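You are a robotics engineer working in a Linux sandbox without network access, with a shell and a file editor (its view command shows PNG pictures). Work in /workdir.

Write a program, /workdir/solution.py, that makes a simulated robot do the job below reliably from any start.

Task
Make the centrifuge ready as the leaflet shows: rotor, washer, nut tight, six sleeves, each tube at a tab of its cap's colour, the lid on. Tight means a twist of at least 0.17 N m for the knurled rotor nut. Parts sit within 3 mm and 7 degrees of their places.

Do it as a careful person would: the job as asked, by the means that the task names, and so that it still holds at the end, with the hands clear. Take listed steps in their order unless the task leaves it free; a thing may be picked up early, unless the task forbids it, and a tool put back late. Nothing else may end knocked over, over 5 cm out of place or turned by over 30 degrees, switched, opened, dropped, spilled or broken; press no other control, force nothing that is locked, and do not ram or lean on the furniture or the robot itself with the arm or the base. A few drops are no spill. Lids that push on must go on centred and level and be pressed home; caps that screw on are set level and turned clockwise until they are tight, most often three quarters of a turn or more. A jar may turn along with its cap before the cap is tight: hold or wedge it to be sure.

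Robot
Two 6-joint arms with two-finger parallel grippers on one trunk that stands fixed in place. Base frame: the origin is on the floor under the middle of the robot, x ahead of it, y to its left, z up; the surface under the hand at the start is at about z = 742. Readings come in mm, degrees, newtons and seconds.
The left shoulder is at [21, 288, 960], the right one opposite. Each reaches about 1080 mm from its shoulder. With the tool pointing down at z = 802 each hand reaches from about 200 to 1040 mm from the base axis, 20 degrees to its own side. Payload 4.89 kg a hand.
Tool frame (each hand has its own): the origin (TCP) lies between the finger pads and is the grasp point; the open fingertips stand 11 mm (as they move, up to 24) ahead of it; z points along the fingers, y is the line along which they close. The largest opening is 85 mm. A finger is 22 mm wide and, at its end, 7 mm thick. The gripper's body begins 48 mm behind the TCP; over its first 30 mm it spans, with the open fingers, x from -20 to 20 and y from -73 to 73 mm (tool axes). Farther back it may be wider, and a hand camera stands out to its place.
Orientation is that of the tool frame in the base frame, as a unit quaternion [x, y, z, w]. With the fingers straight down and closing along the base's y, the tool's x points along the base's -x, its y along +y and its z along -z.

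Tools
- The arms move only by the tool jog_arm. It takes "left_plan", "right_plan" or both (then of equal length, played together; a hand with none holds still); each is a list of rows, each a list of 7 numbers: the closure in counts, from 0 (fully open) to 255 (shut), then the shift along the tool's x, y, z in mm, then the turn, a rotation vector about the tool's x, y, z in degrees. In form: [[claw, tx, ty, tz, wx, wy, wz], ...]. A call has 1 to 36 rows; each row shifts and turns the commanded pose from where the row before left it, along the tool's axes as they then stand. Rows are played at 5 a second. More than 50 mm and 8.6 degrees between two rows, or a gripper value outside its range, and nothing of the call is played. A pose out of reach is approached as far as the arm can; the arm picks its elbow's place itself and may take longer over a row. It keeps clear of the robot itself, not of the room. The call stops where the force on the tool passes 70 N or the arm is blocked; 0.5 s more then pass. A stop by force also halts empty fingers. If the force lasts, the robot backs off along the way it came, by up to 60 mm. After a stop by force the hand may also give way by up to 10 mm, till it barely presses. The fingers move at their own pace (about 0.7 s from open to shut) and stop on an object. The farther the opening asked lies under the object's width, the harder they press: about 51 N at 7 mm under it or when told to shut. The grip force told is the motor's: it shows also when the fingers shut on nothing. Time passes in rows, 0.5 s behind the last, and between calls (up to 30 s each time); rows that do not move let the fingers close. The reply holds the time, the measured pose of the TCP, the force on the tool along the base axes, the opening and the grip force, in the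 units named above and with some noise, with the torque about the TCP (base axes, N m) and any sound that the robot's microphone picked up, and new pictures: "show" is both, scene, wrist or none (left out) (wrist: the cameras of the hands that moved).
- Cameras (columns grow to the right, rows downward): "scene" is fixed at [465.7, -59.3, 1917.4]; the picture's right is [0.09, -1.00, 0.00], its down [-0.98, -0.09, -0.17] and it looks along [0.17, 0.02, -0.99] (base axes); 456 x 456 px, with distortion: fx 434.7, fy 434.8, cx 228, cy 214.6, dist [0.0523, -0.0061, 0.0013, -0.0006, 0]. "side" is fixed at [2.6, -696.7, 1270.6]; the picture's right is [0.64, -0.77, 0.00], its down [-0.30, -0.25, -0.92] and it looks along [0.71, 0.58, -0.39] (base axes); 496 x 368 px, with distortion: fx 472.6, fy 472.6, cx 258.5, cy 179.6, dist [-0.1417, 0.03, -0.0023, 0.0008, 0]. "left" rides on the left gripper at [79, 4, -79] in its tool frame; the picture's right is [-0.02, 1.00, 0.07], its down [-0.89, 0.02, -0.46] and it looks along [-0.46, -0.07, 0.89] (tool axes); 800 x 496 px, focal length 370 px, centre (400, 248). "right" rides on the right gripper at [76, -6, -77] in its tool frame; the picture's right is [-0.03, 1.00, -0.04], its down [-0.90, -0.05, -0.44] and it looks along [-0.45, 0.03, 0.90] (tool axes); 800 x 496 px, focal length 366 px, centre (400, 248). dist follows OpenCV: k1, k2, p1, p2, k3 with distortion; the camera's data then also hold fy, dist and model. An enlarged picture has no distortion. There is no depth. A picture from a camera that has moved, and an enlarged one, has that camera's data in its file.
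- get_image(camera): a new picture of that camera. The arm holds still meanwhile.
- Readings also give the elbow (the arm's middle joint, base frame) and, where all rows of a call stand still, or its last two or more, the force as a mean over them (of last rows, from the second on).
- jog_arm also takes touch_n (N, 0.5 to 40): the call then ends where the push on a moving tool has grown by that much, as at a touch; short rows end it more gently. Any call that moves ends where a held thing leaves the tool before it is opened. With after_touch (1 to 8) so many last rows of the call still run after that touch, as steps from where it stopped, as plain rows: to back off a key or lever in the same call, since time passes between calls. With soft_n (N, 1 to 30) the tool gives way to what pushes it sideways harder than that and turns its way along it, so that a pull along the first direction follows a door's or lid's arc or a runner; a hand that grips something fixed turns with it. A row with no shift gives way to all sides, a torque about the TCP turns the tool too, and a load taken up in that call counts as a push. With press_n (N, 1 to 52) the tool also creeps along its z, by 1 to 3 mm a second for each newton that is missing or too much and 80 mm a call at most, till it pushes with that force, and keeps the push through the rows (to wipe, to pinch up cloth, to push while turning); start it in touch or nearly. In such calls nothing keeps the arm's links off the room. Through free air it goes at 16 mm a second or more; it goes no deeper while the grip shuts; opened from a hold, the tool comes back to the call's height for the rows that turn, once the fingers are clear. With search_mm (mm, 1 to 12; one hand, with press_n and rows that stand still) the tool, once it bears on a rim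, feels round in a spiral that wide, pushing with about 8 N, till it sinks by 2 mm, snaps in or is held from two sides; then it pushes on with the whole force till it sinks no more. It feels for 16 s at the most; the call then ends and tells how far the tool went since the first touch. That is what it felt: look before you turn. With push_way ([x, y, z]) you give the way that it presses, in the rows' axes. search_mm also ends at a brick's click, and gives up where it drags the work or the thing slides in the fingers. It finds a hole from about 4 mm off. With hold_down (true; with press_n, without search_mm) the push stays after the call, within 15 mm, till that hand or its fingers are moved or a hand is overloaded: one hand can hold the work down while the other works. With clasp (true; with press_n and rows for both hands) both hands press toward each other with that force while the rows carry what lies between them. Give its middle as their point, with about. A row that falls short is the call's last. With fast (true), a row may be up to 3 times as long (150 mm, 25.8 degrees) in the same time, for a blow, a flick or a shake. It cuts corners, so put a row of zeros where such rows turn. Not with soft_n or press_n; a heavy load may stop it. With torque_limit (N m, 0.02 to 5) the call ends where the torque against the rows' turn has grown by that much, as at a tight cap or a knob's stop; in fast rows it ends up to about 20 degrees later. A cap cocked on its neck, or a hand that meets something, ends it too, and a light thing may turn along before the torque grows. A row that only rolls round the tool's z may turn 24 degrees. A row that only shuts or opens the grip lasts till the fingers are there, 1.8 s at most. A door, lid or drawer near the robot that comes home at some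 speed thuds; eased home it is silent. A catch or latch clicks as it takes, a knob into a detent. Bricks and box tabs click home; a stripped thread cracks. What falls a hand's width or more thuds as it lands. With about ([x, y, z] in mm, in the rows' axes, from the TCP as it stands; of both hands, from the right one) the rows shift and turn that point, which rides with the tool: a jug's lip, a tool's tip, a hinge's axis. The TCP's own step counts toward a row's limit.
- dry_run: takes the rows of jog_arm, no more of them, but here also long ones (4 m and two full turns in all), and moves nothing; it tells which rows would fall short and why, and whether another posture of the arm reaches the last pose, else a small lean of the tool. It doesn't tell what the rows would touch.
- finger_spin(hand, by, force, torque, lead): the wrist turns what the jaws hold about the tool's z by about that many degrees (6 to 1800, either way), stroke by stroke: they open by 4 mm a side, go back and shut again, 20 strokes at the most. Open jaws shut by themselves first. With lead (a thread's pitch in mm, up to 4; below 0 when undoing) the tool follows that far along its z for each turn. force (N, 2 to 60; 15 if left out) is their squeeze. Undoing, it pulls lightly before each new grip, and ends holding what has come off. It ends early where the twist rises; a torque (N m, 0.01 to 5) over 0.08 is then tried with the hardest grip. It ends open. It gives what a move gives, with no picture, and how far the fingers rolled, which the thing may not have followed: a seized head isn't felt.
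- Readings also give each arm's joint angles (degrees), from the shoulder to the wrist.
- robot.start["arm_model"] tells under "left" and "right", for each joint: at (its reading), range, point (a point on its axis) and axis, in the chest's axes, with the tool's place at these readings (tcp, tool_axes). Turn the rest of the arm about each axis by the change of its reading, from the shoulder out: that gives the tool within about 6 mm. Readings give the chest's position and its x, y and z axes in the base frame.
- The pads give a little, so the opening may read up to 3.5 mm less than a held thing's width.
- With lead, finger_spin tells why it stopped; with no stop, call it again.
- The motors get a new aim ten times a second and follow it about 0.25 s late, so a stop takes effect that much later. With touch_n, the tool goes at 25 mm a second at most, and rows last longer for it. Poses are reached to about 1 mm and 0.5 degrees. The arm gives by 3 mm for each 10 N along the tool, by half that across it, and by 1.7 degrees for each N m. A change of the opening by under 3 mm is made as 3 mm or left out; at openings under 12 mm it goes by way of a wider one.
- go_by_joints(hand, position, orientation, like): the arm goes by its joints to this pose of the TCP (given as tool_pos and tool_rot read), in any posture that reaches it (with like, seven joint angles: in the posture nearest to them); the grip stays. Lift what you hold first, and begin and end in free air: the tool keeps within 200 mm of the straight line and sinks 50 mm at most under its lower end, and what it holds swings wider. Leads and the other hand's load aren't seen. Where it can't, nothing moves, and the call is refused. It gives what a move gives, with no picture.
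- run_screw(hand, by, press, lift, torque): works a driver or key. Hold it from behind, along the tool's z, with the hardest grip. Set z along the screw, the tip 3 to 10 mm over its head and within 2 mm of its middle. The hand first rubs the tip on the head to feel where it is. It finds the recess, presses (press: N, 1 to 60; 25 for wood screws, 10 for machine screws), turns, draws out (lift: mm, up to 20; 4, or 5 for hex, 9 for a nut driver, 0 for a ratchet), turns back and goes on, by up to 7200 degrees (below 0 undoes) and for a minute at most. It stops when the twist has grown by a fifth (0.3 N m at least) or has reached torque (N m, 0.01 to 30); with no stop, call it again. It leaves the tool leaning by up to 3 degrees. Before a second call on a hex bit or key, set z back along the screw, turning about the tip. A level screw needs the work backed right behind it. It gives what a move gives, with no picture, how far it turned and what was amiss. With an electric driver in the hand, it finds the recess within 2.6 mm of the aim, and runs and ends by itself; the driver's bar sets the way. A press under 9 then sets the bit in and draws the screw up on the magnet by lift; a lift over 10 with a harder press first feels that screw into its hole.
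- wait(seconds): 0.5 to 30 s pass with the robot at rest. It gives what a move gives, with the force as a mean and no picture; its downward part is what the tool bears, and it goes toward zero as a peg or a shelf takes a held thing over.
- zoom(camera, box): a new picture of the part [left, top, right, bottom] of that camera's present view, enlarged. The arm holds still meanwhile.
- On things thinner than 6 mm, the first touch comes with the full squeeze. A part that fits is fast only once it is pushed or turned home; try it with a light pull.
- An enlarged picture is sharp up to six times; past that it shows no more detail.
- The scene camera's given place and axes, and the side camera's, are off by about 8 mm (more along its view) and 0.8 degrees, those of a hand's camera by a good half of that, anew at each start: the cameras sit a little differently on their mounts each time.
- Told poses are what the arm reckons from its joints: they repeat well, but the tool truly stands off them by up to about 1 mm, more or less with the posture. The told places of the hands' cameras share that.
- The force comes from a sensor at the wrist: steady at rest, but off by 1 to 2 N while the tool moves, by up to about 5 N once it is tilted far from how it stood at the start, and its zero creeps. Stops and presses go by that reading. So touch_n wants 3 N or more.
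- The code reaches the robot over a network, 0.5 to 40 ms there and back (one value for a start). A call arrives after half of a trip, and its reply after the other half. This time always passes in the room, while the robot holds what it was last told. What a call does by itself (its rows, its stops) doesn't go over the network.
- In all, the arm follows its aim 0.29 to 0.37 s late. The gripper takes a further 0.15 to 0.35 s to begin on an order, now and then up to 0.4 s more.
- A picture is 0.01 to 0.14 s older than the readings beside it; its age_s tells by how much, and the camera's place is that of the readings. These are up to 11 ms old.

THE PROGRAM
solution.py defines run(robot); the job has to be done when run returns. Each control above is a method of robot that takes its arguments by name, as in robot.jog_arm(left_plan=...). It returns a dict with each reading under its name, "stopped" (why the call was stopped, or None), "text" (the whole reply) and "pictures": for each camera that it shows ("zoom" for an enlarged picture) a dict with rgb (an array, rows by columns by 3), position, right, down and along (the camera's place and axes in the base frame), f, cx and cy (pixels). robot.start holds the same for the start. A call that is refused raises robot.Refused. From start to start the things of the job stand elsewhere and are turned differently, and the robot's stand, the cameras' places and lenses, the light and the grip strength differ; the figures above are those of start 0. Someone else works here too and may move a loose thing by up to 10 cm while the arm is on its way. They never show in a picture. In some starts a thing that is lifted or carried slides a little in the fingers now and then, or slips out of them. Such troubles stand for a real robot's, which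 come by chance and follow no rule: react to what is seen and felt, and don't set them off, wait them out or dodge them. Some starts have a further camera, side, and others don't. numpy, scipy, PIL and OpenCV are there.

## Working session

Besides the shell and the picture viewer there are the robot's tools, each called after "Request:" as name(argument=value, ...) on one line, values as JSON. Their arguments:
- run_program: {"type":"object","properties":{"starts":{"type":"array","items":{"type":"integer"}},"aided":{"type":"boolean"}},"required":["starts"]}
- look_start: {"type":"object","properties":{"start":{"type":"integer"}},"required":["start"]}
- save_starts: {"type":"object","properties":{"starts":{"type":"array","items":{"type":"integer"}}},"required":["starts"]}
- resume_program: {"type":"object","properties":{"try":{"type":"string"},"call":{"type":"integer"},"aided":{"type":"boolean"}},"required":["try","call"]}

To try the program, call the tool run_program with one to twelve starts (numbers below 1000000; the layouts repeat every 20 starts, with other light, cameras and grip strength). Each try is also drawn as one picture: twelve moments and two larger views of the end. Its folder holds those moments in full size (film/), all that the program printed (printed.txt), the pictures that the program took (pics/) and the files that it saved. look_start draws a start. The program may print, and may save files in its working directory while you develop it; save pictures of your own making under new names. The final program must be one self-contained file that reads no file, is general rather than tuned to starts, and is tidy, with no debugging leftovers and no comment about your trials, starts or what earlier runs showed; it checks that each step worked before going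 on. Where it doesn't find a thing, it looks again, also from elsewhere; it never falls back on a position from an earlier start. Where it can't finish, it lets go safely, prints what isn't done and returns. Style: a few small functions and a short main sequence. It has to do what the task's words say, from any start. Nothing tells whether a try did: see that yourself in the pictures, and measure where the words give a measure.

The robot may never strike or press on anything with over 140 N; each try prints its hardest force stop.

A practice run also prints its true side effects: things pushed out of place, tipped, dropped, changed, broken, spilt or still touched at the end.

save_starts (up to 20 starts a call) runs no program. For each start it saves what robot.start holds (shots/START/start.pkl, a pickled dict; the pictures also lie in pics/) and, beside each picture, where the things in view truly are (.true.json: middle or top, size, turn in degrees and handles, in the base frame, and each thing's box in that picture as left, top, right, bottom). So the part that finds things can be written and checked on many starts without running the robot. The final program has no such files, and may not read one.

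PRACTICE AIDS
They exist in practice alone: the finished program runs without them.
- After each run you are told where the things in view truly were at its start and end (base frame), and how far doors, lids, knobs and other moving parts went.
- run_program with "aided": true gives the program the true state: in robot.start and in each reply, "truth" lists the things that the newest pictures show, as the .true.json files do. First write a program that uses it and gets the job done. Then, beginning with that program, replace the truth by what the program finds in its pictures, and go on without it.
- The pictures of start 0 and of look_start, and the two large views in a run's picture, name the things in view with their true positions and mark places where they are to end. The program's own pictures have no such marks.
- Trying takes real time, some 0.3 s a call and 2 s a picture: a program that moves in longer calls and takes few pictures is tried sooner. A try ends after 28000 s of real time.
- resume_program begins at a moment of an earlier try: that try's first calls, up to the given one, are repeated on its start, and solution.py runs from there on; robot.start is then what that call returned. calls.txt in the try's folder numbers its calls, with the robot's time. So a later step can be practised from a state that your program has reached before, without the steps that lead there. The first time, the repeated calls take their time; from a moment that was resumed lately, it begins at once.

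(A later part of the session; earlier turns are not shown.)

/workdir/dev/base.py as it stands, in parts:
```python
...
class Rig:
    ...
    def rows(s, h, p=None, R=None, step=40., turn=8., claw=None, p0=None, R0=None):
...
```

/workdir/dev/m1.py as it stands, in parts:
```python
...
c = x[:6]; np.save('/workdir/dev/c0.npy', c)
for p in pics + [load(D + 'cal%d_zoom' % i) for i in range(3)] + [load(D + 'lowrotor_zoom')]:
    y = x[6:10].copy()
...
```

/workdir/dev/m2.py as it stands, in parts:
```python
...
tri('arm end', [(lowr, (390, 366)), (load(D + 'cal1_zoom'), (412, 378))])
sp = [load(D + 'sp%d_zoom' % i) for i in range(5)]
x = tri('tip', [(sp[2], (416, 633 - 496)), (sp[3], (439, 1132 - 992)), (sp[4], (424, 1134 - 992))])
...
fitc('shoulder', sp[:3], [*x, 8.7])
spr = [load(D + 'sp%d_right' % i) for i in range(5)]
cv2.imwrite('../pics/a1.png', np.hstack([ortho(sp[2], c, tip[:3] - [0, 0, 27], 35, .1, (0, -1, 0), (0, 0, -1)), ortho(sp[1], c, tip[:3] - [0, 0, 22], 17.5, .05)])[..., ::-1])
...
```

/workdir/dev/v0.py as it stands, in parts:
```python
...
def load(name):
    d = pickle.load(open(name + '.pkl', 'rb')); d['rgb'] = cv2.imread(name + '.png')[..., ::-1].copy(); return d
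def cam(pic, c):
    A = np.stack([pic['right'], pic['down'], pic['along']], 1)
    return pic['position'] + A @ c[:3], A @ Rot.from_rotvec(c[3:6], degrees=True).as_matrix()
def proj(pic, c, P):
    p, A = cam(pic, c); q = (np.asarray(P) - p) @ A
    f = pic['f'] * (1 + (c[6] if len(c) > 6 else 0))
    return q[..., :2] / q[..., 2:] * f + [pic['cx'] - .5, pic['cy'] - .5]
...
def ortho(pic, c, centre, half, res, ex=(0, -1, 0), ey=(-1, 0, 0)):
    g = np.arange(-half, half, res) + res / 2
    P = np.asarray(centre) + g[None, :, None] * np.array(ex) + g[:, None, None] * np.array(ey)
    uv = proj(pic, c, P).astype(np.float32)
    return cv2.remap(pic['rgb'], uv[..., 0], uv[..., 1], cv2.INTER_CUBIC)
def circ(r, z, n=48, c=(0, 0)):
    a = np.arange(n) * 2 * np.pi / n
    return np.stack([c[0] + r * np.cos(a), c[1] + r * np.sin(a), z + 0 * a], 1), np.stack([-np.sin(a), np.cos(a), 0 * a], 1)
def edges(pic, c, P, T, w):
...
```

View /workdir/pics/a1.png

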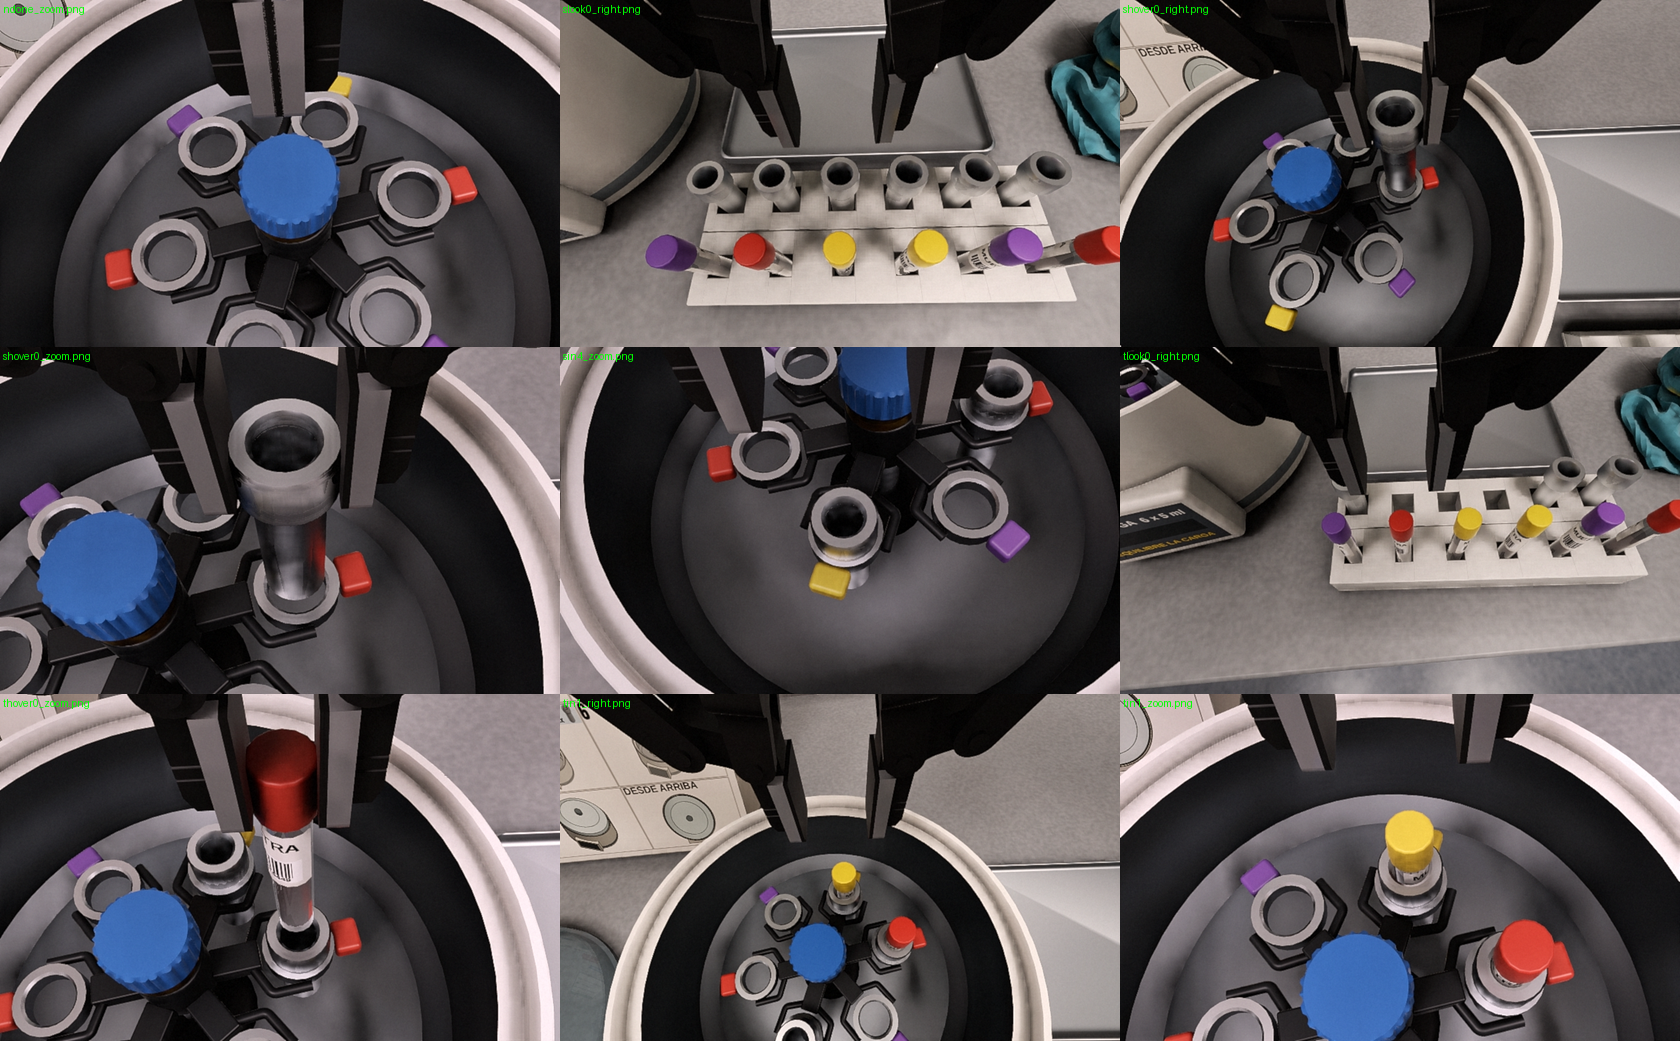

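View /workdir/pics/a2.png

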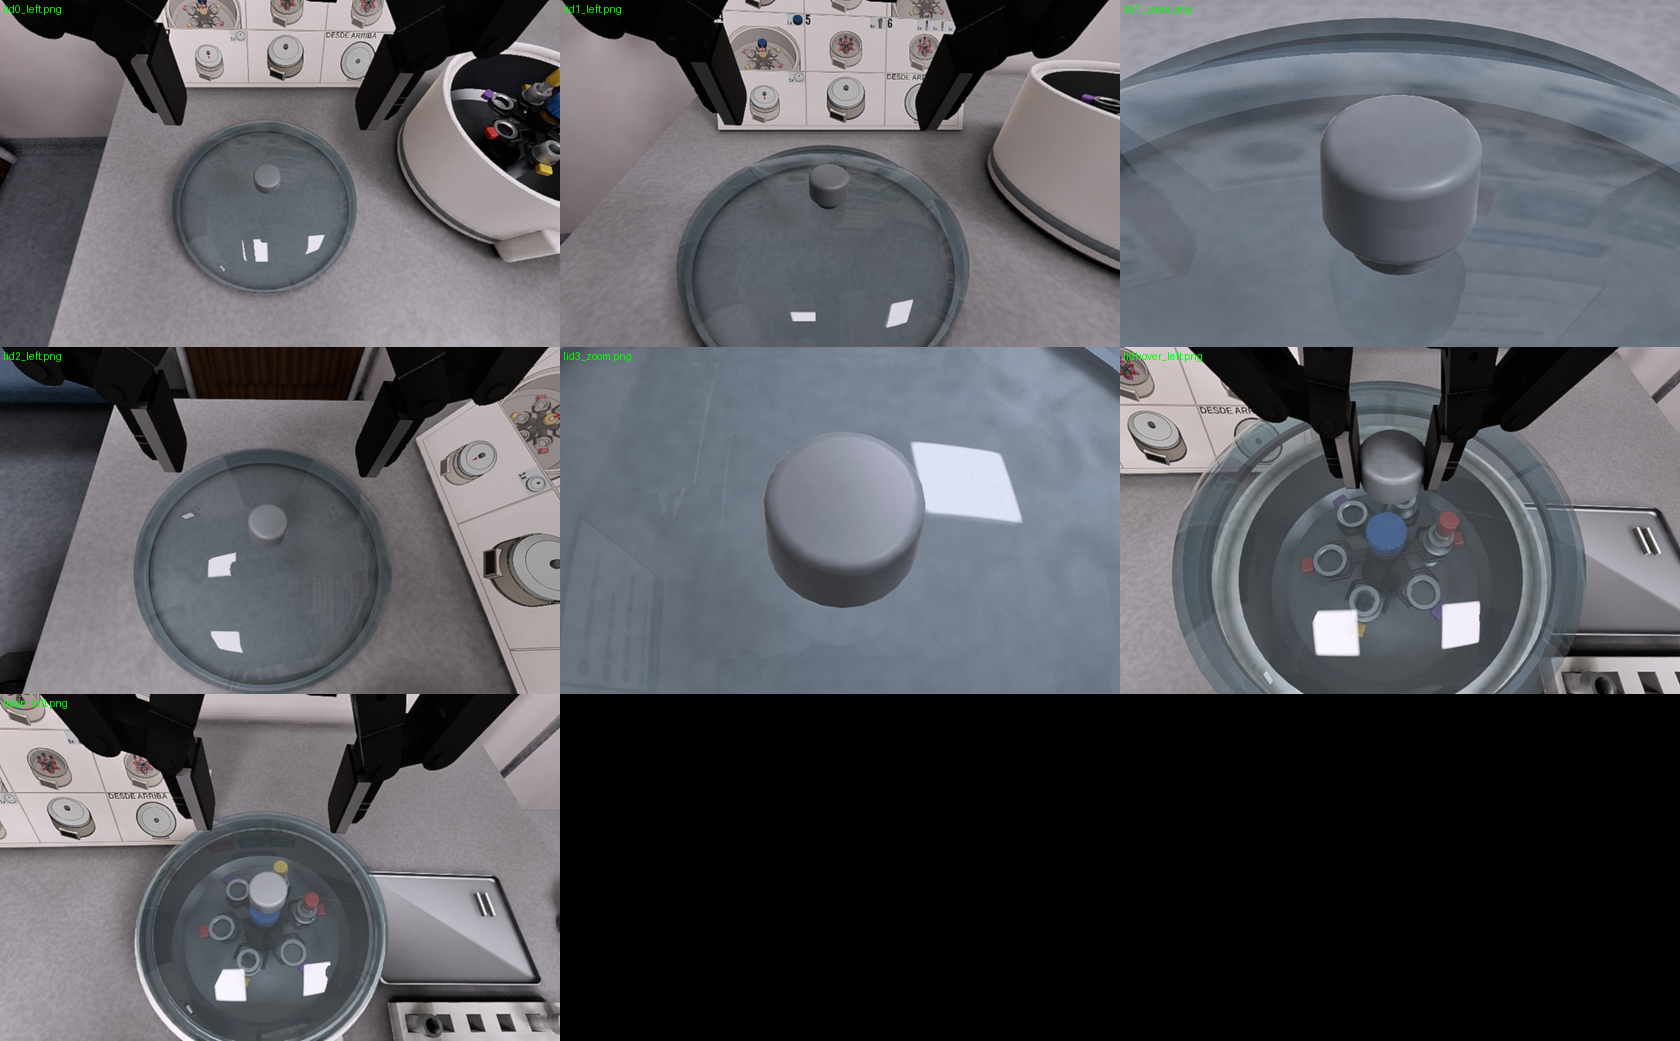

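```bash
cd /workdir
cd dev; cat > m4.py <<'E'
from v0 import *
c = np.load('c0.npy')
D = '/workdir/runs/003_start0/'; D2 = '/workdir/runs/002_start0/'; D5 = '/workdir/runs/005_start0/'
def grid(im, half, res, step=5):
    im = im.copy()
    for k in np.arange(-half, half + 1, step):
        i = int(round((k + half) / res))
        for j in np.arange(-half, half + 1, step):
            cv2.circle(im, (i, int(round((j + half) / res))), 1, (0, 255, 0) if k and j else (255, 0, 0), -1)
    return im
def side(pic, P, half, res):
    p, _ = cam(pic, c); d = np.array(P) - p; d[2] = 0; d /= np.linalg.norm(d)
    return grid(ortho(pic, c, P, half, res, (d[1], -d[0], 0), (0, 0, -1)), half, res)
ims = [side(load(D5 + 'scarry0_zoom'), [656.0, -331, 987.9 - 9.8 - 35], 50, 1 / 6), side(load(D5 + 'tcarry0_zoom'), [607.6, -288, 1008.4 - 9.6 - 40], 50, 1 / 6), side(load(D5 + 'thover1_zoom'), [820.3, -60.3, 979.7 - 9.9 - 40], 50, 1 / 6),
       side(load(D2 + 'cent3_right'), [772.35, -45.05, 893.5 - 50], 50, 1 / 6), side(load(D + 'sp2_zoom'), [772.35, -45.05, 893.5 - 25], 30, 1 / 10), side(load(D + 'lownut_zoom'), [744.25, -448.1, 755.1], 25, 1 / 12)]
cv2.imwrite('../pics/a1.png', np.vstack([np.hstack(ims[:3]), np.hstack(ims[3:])])[..., ::-1])
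S = np.array([772.35, -45.05, 893.5]); rows = []
for n in [D + 'sp0_right', D + 'sp3_right', D + 'sp2_right', D2 + 'cent3_right']:
    pic = load(n); a = np.radians(np.arange(0, 360, .4)); r = np.arange(90, 130, .2)
    P = S + np.stack([r[:, None] * np.cos(a), r[:, None] * np.sin(a), 0 * r[:, None] * a], -1)
    uv = proj(pic, c, P).astype(np.float32); im = cv2.remap(pic['rgb'], uv[..., 0], uv[..., 1], cv2.INTER_CUBIC); im[::25, ::25] = (0, 255, 0); rows.append(im); print(cam(pic, c)[0] - S)
cv2.imwrite('../pics/a2.png', np.vstack(rows)[..., ::-1])
E
python3 m4.py
```

```text
[-79.81  -4.44 125.33]
[ -3.45 -71.43 124.4 ]
[-150.86   -3.45   93.71]
[-200.17   -3.85   90.91]
```

View /workdir/pics/a1.png

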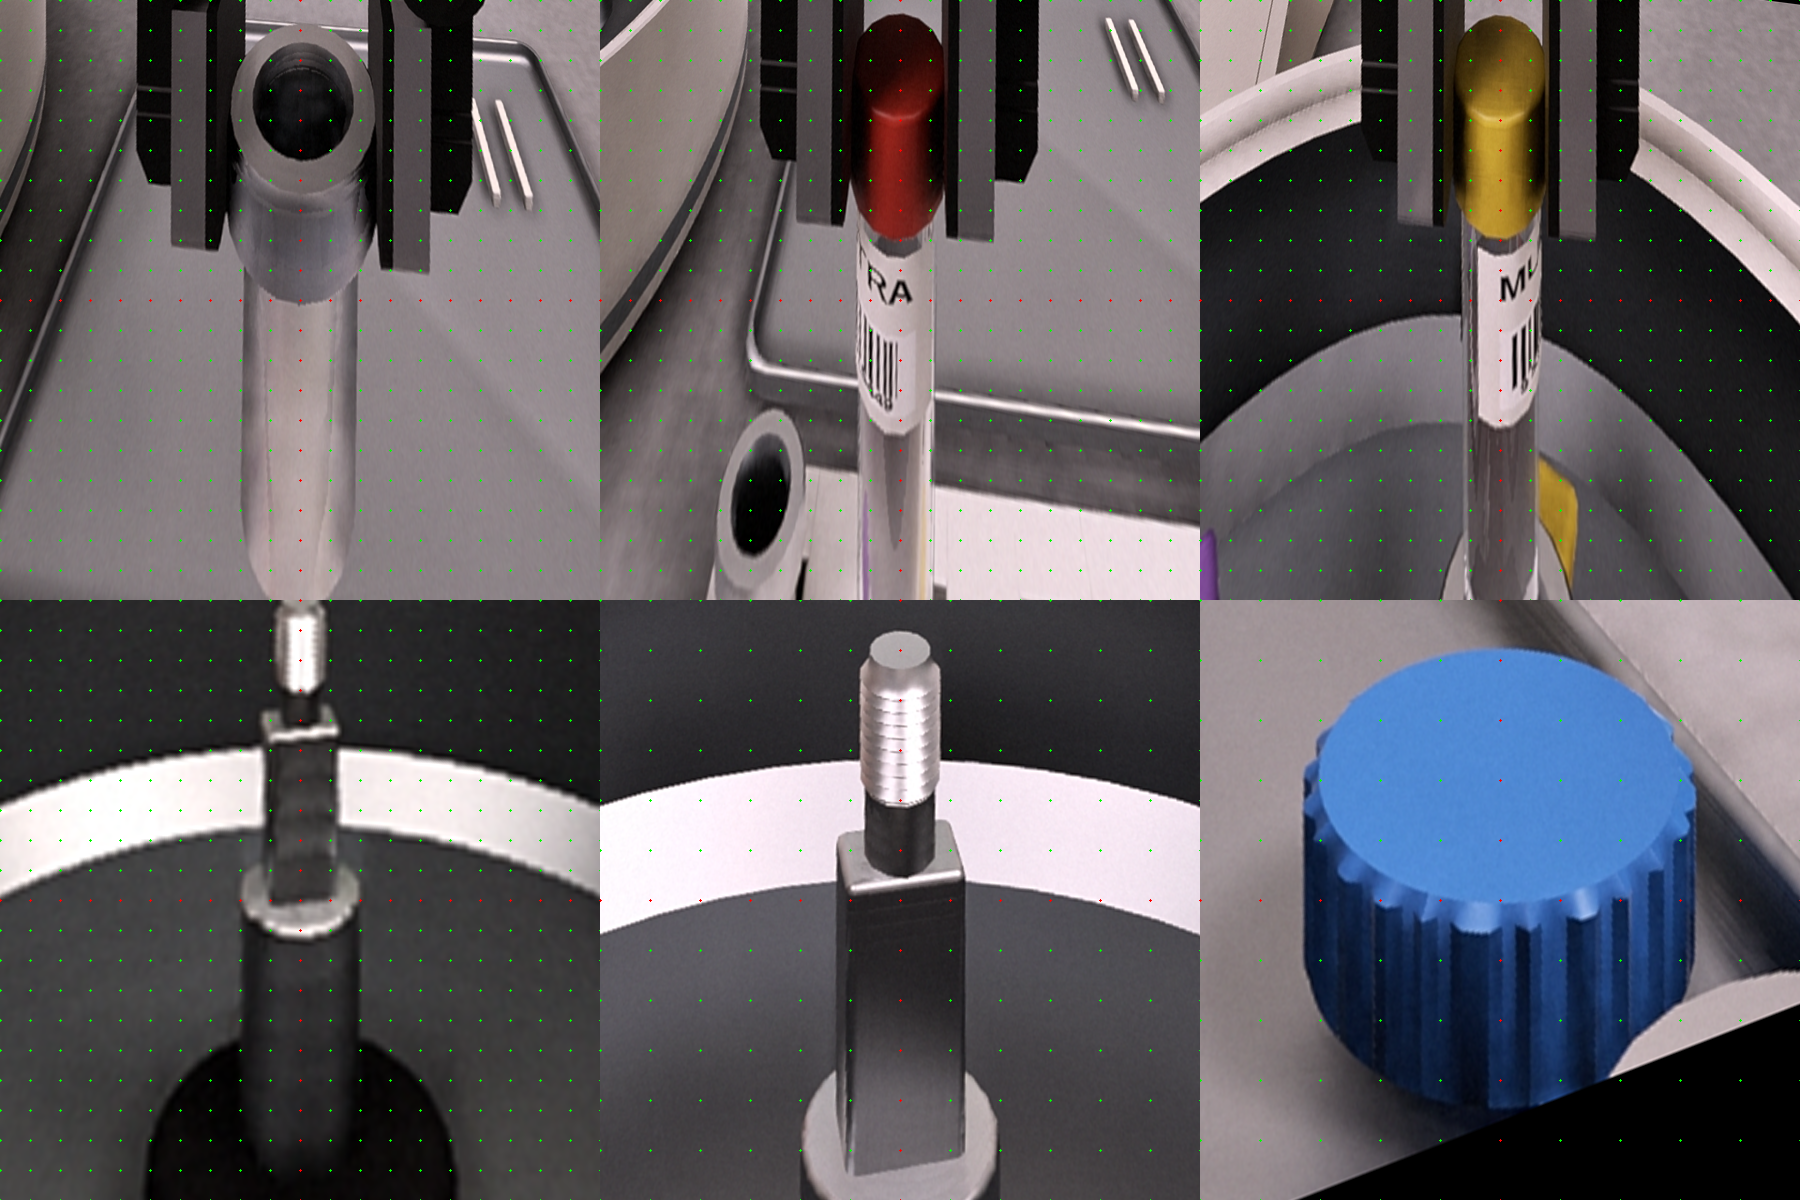

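View /workdir/pics/a2.png

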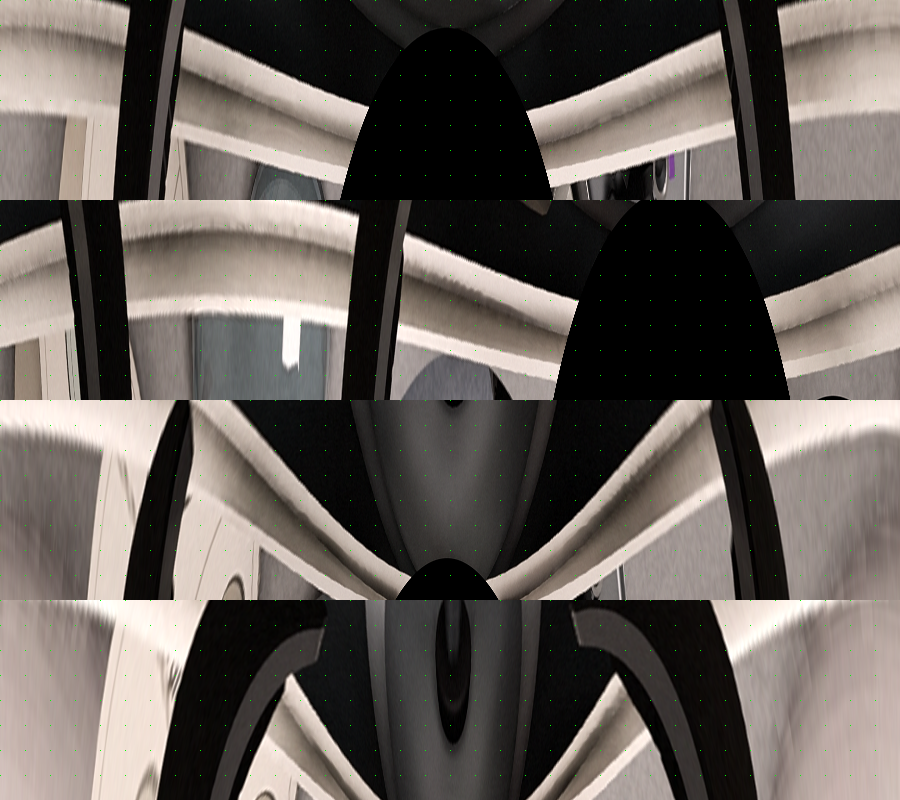

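```bash
cd /workdir/dev; cat > m5.py <<'E'
from v0 import *
c = np.load('c0.npy')
D = '/workdir/runs/003_start0/'; D2 = '/workdir/runs/002_start0/'; D5 = '/workdir/runs/005_start0/'
S = np.array([772.35, -45.05, 893.5])
def rz(pics, c, S, rs, zs, n=180):
    out = np.zeros((len(zs), len(rs))); cnt = out.copy()
    a = np.arange(n) * 2 * np.pi / n
    for pic in pics:
        g = cv2.GaussianBlur(np.sqrt(pic['rgb'].astype(np.float32) + 4), (0, 0), .7)
        m = np.sqrt((cv2.Sobel(g, -1, 1, 0) ** 2 + cv2.Sobel(g, -1, 0, 1) ** 2).sum(2)) / 8; m = m / (m + 1.)
        for i, z in enumerate(zs):
            P = S + np.stack([rs[:, None] * np.cos(a), rs[:, None] * np.sin(a), z + 0 * rs[:, None] * a], -1)
            uv = proj(pic, c, P).astype(np.float32)
            v = cv2.remap(m, uv[..., 0], uv[..., 1], cv2.INTER_LINEAR, borderValue=-1000)
            out[i] += np.maximum(v, 0).sum(1); cnt[i] += (v >= 0).sum(1)
    out /= cnt + 1
    pk = np.argwhere((out == ndi.maximum_filter(out, 9)))
    pk = sorted(pk, key=lambda k: -out[tuple(k)])[:9]
    print([(round(float(rs[j]), 2), round(float(zs[i]), 2), round(float(out[i, j]), 2)) for i, j in pk])
pics = [load(D + 'sp%d_right' % i) for i in range(5)] + [load(D2 + n + '_right') for n in ('cent', 'cent2', 'cent3')]
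rz(pics, c, S, np.arange(110, 140, .2), np.arange(-40, 0, .25))
rz(pics, c, S, np.arange(95, 125, .25), np.arange(-125, -70, .5))
rz(pics, c, S, np.arange(15, 35, .2), np.arange(-125, -70, .5))
rz([load(D + 'sp%d_zoom' % i) for i in range(5)], c, S, np.arange(2, 12, .1), np.arange(-52, 2, .2), 90)
R0 = np.array([783.15, -300.9, 757.5]); a = np.radians(-116.55 - 60)
rz([load(D + 'cal%d_zoom' % i) for i in range(3)] + [load(D2 + 'rotor_zoom')], c, R0 + [50 * np.cos(a), 50 * np.sin(a), 0], np.arange(8, 17, .1), np.arange(-12, 3, .2), 90)
# left camera from the lid's foot circle
pics = [load(D5 + 'lid%d_left' % i) for i in range(5)]
x = np.r_[np.zeros(6), 708, 308, 745, 128]; x0 = x.copy()
for w in (14, 10, 6, 4, 3, 2):
    P, T = circ(x[9], x[8], 180, x[6:8]); E = [edges(p, x[:6], P, T, w) for p in pics]
    def res(x):
        P, T = circ(x[9], x[8], 180, x[6:8]); return np.concatenate([(((proj(p, x[:6], P) - e) * n).sum(1) * ok) for p, (e, n, ok) in zip(pics, E)] + [(x - x0) * .1])
    r = least_squares(res, x, loss='cauchy', f_scale=w / 3); x = r.x
print(x)
rz(pics, x[:6], np.r_[x[6:8], 826], np.arange(105, 135, .25), np.arange(-95, -50, .5))
ims = []
for k in ('lid1_left', 'lid1_zoom'):
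    half = 140 if 'left' in k else 35
    im = ortho(load(D5 + k), x[:6], np.r_[x[6:8], 826 - (70 if half > 100 else 15)], half, half / 350, (0, -1, 0), (0, 0, -1)); st = 25 if half > 100 else 50
    im[::st, ::st] = im[1::st, ::st] = (0, 255, 0); ims.append(im)
cv2.imwrite('../pics/a1.png', np.hstack(ims)[..., ::-1])
E
python3 m5.py
```

```text
[(120.6, -25.25, 0.78), (135.8, -15.75, 0.56), (129.8, -25.25, 0.45), (131.2, -15.0, 0.4), (123.6, -20.25, 0.38), (133.8, -31.0, 0.37), (130.4, -29.0, 0.36), (132.4, -26.75, 0.36), (129.0, -21.25, 0.36)]
[(120.75, -94.5, 0.61), (109.0, -107.5, 0.48), (102.5, -73.0, 0.22), (95.0, -77.5, 0.2), (99.75, -80.0, 0.18), (103.0, -82.0, 0.18), (107.25, -84.5, 0.17), (124.75, -119.5, 0.16), (124.75, -71.5, 0.12)]
[(26.2, -96.5, 0.63), (25.4, -92.0, 0.61), (23.4, -74.0, 0.33), (28.2, -87.5, 0.3), (19.8, -113.0, 0.3), (15.4, -125.0, 0.29), (16.4, -119.5, 0.29), (15.0, -104.5, 0.27), (17.8, -70.5, 0.26)]
[(9.7, -48.4, 0.51), (3.0, 0.0, 0.46), (4.0, -12.6, 0.4), (3.6, -20.0, 0.38), (2.0, -24.2, 0.33), (2.6, -22.2, 0.32), (3.4, -25.4, 0.31), (4.0, -2.4, 0.31), (4.1, -3.4, 0.3)]
[(14.6, -0.0, 0.71), (11.1, -0.2, 0.61), (10.4, -2.0, 0.52), (10.1, -8.0, 0.45), (16.8, 1.4, 0.37), (16.3, -10.6, 0.33), (14.6, -8.0, 0.33), (16.4, -12.0, 0.33), (12.8, -12.0, 0.31)]
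[ -6.54  15.43  14.21   1.97   1.22   0.56 707.06 308.04 761.72 111.42]
[(111.0, -64.0, 0.35), (106.25, -58.0, 0.31), (111.0, -69.0, 0.3), (107.5, -64.5, 0.28), (117.5, -51.5, 0.24), (110.5, -50.5, 0.18), (133.25, -68.5, 0.17), (134.5, -82.5, 0.15), (107.5, -93.5, 0.15)]
```

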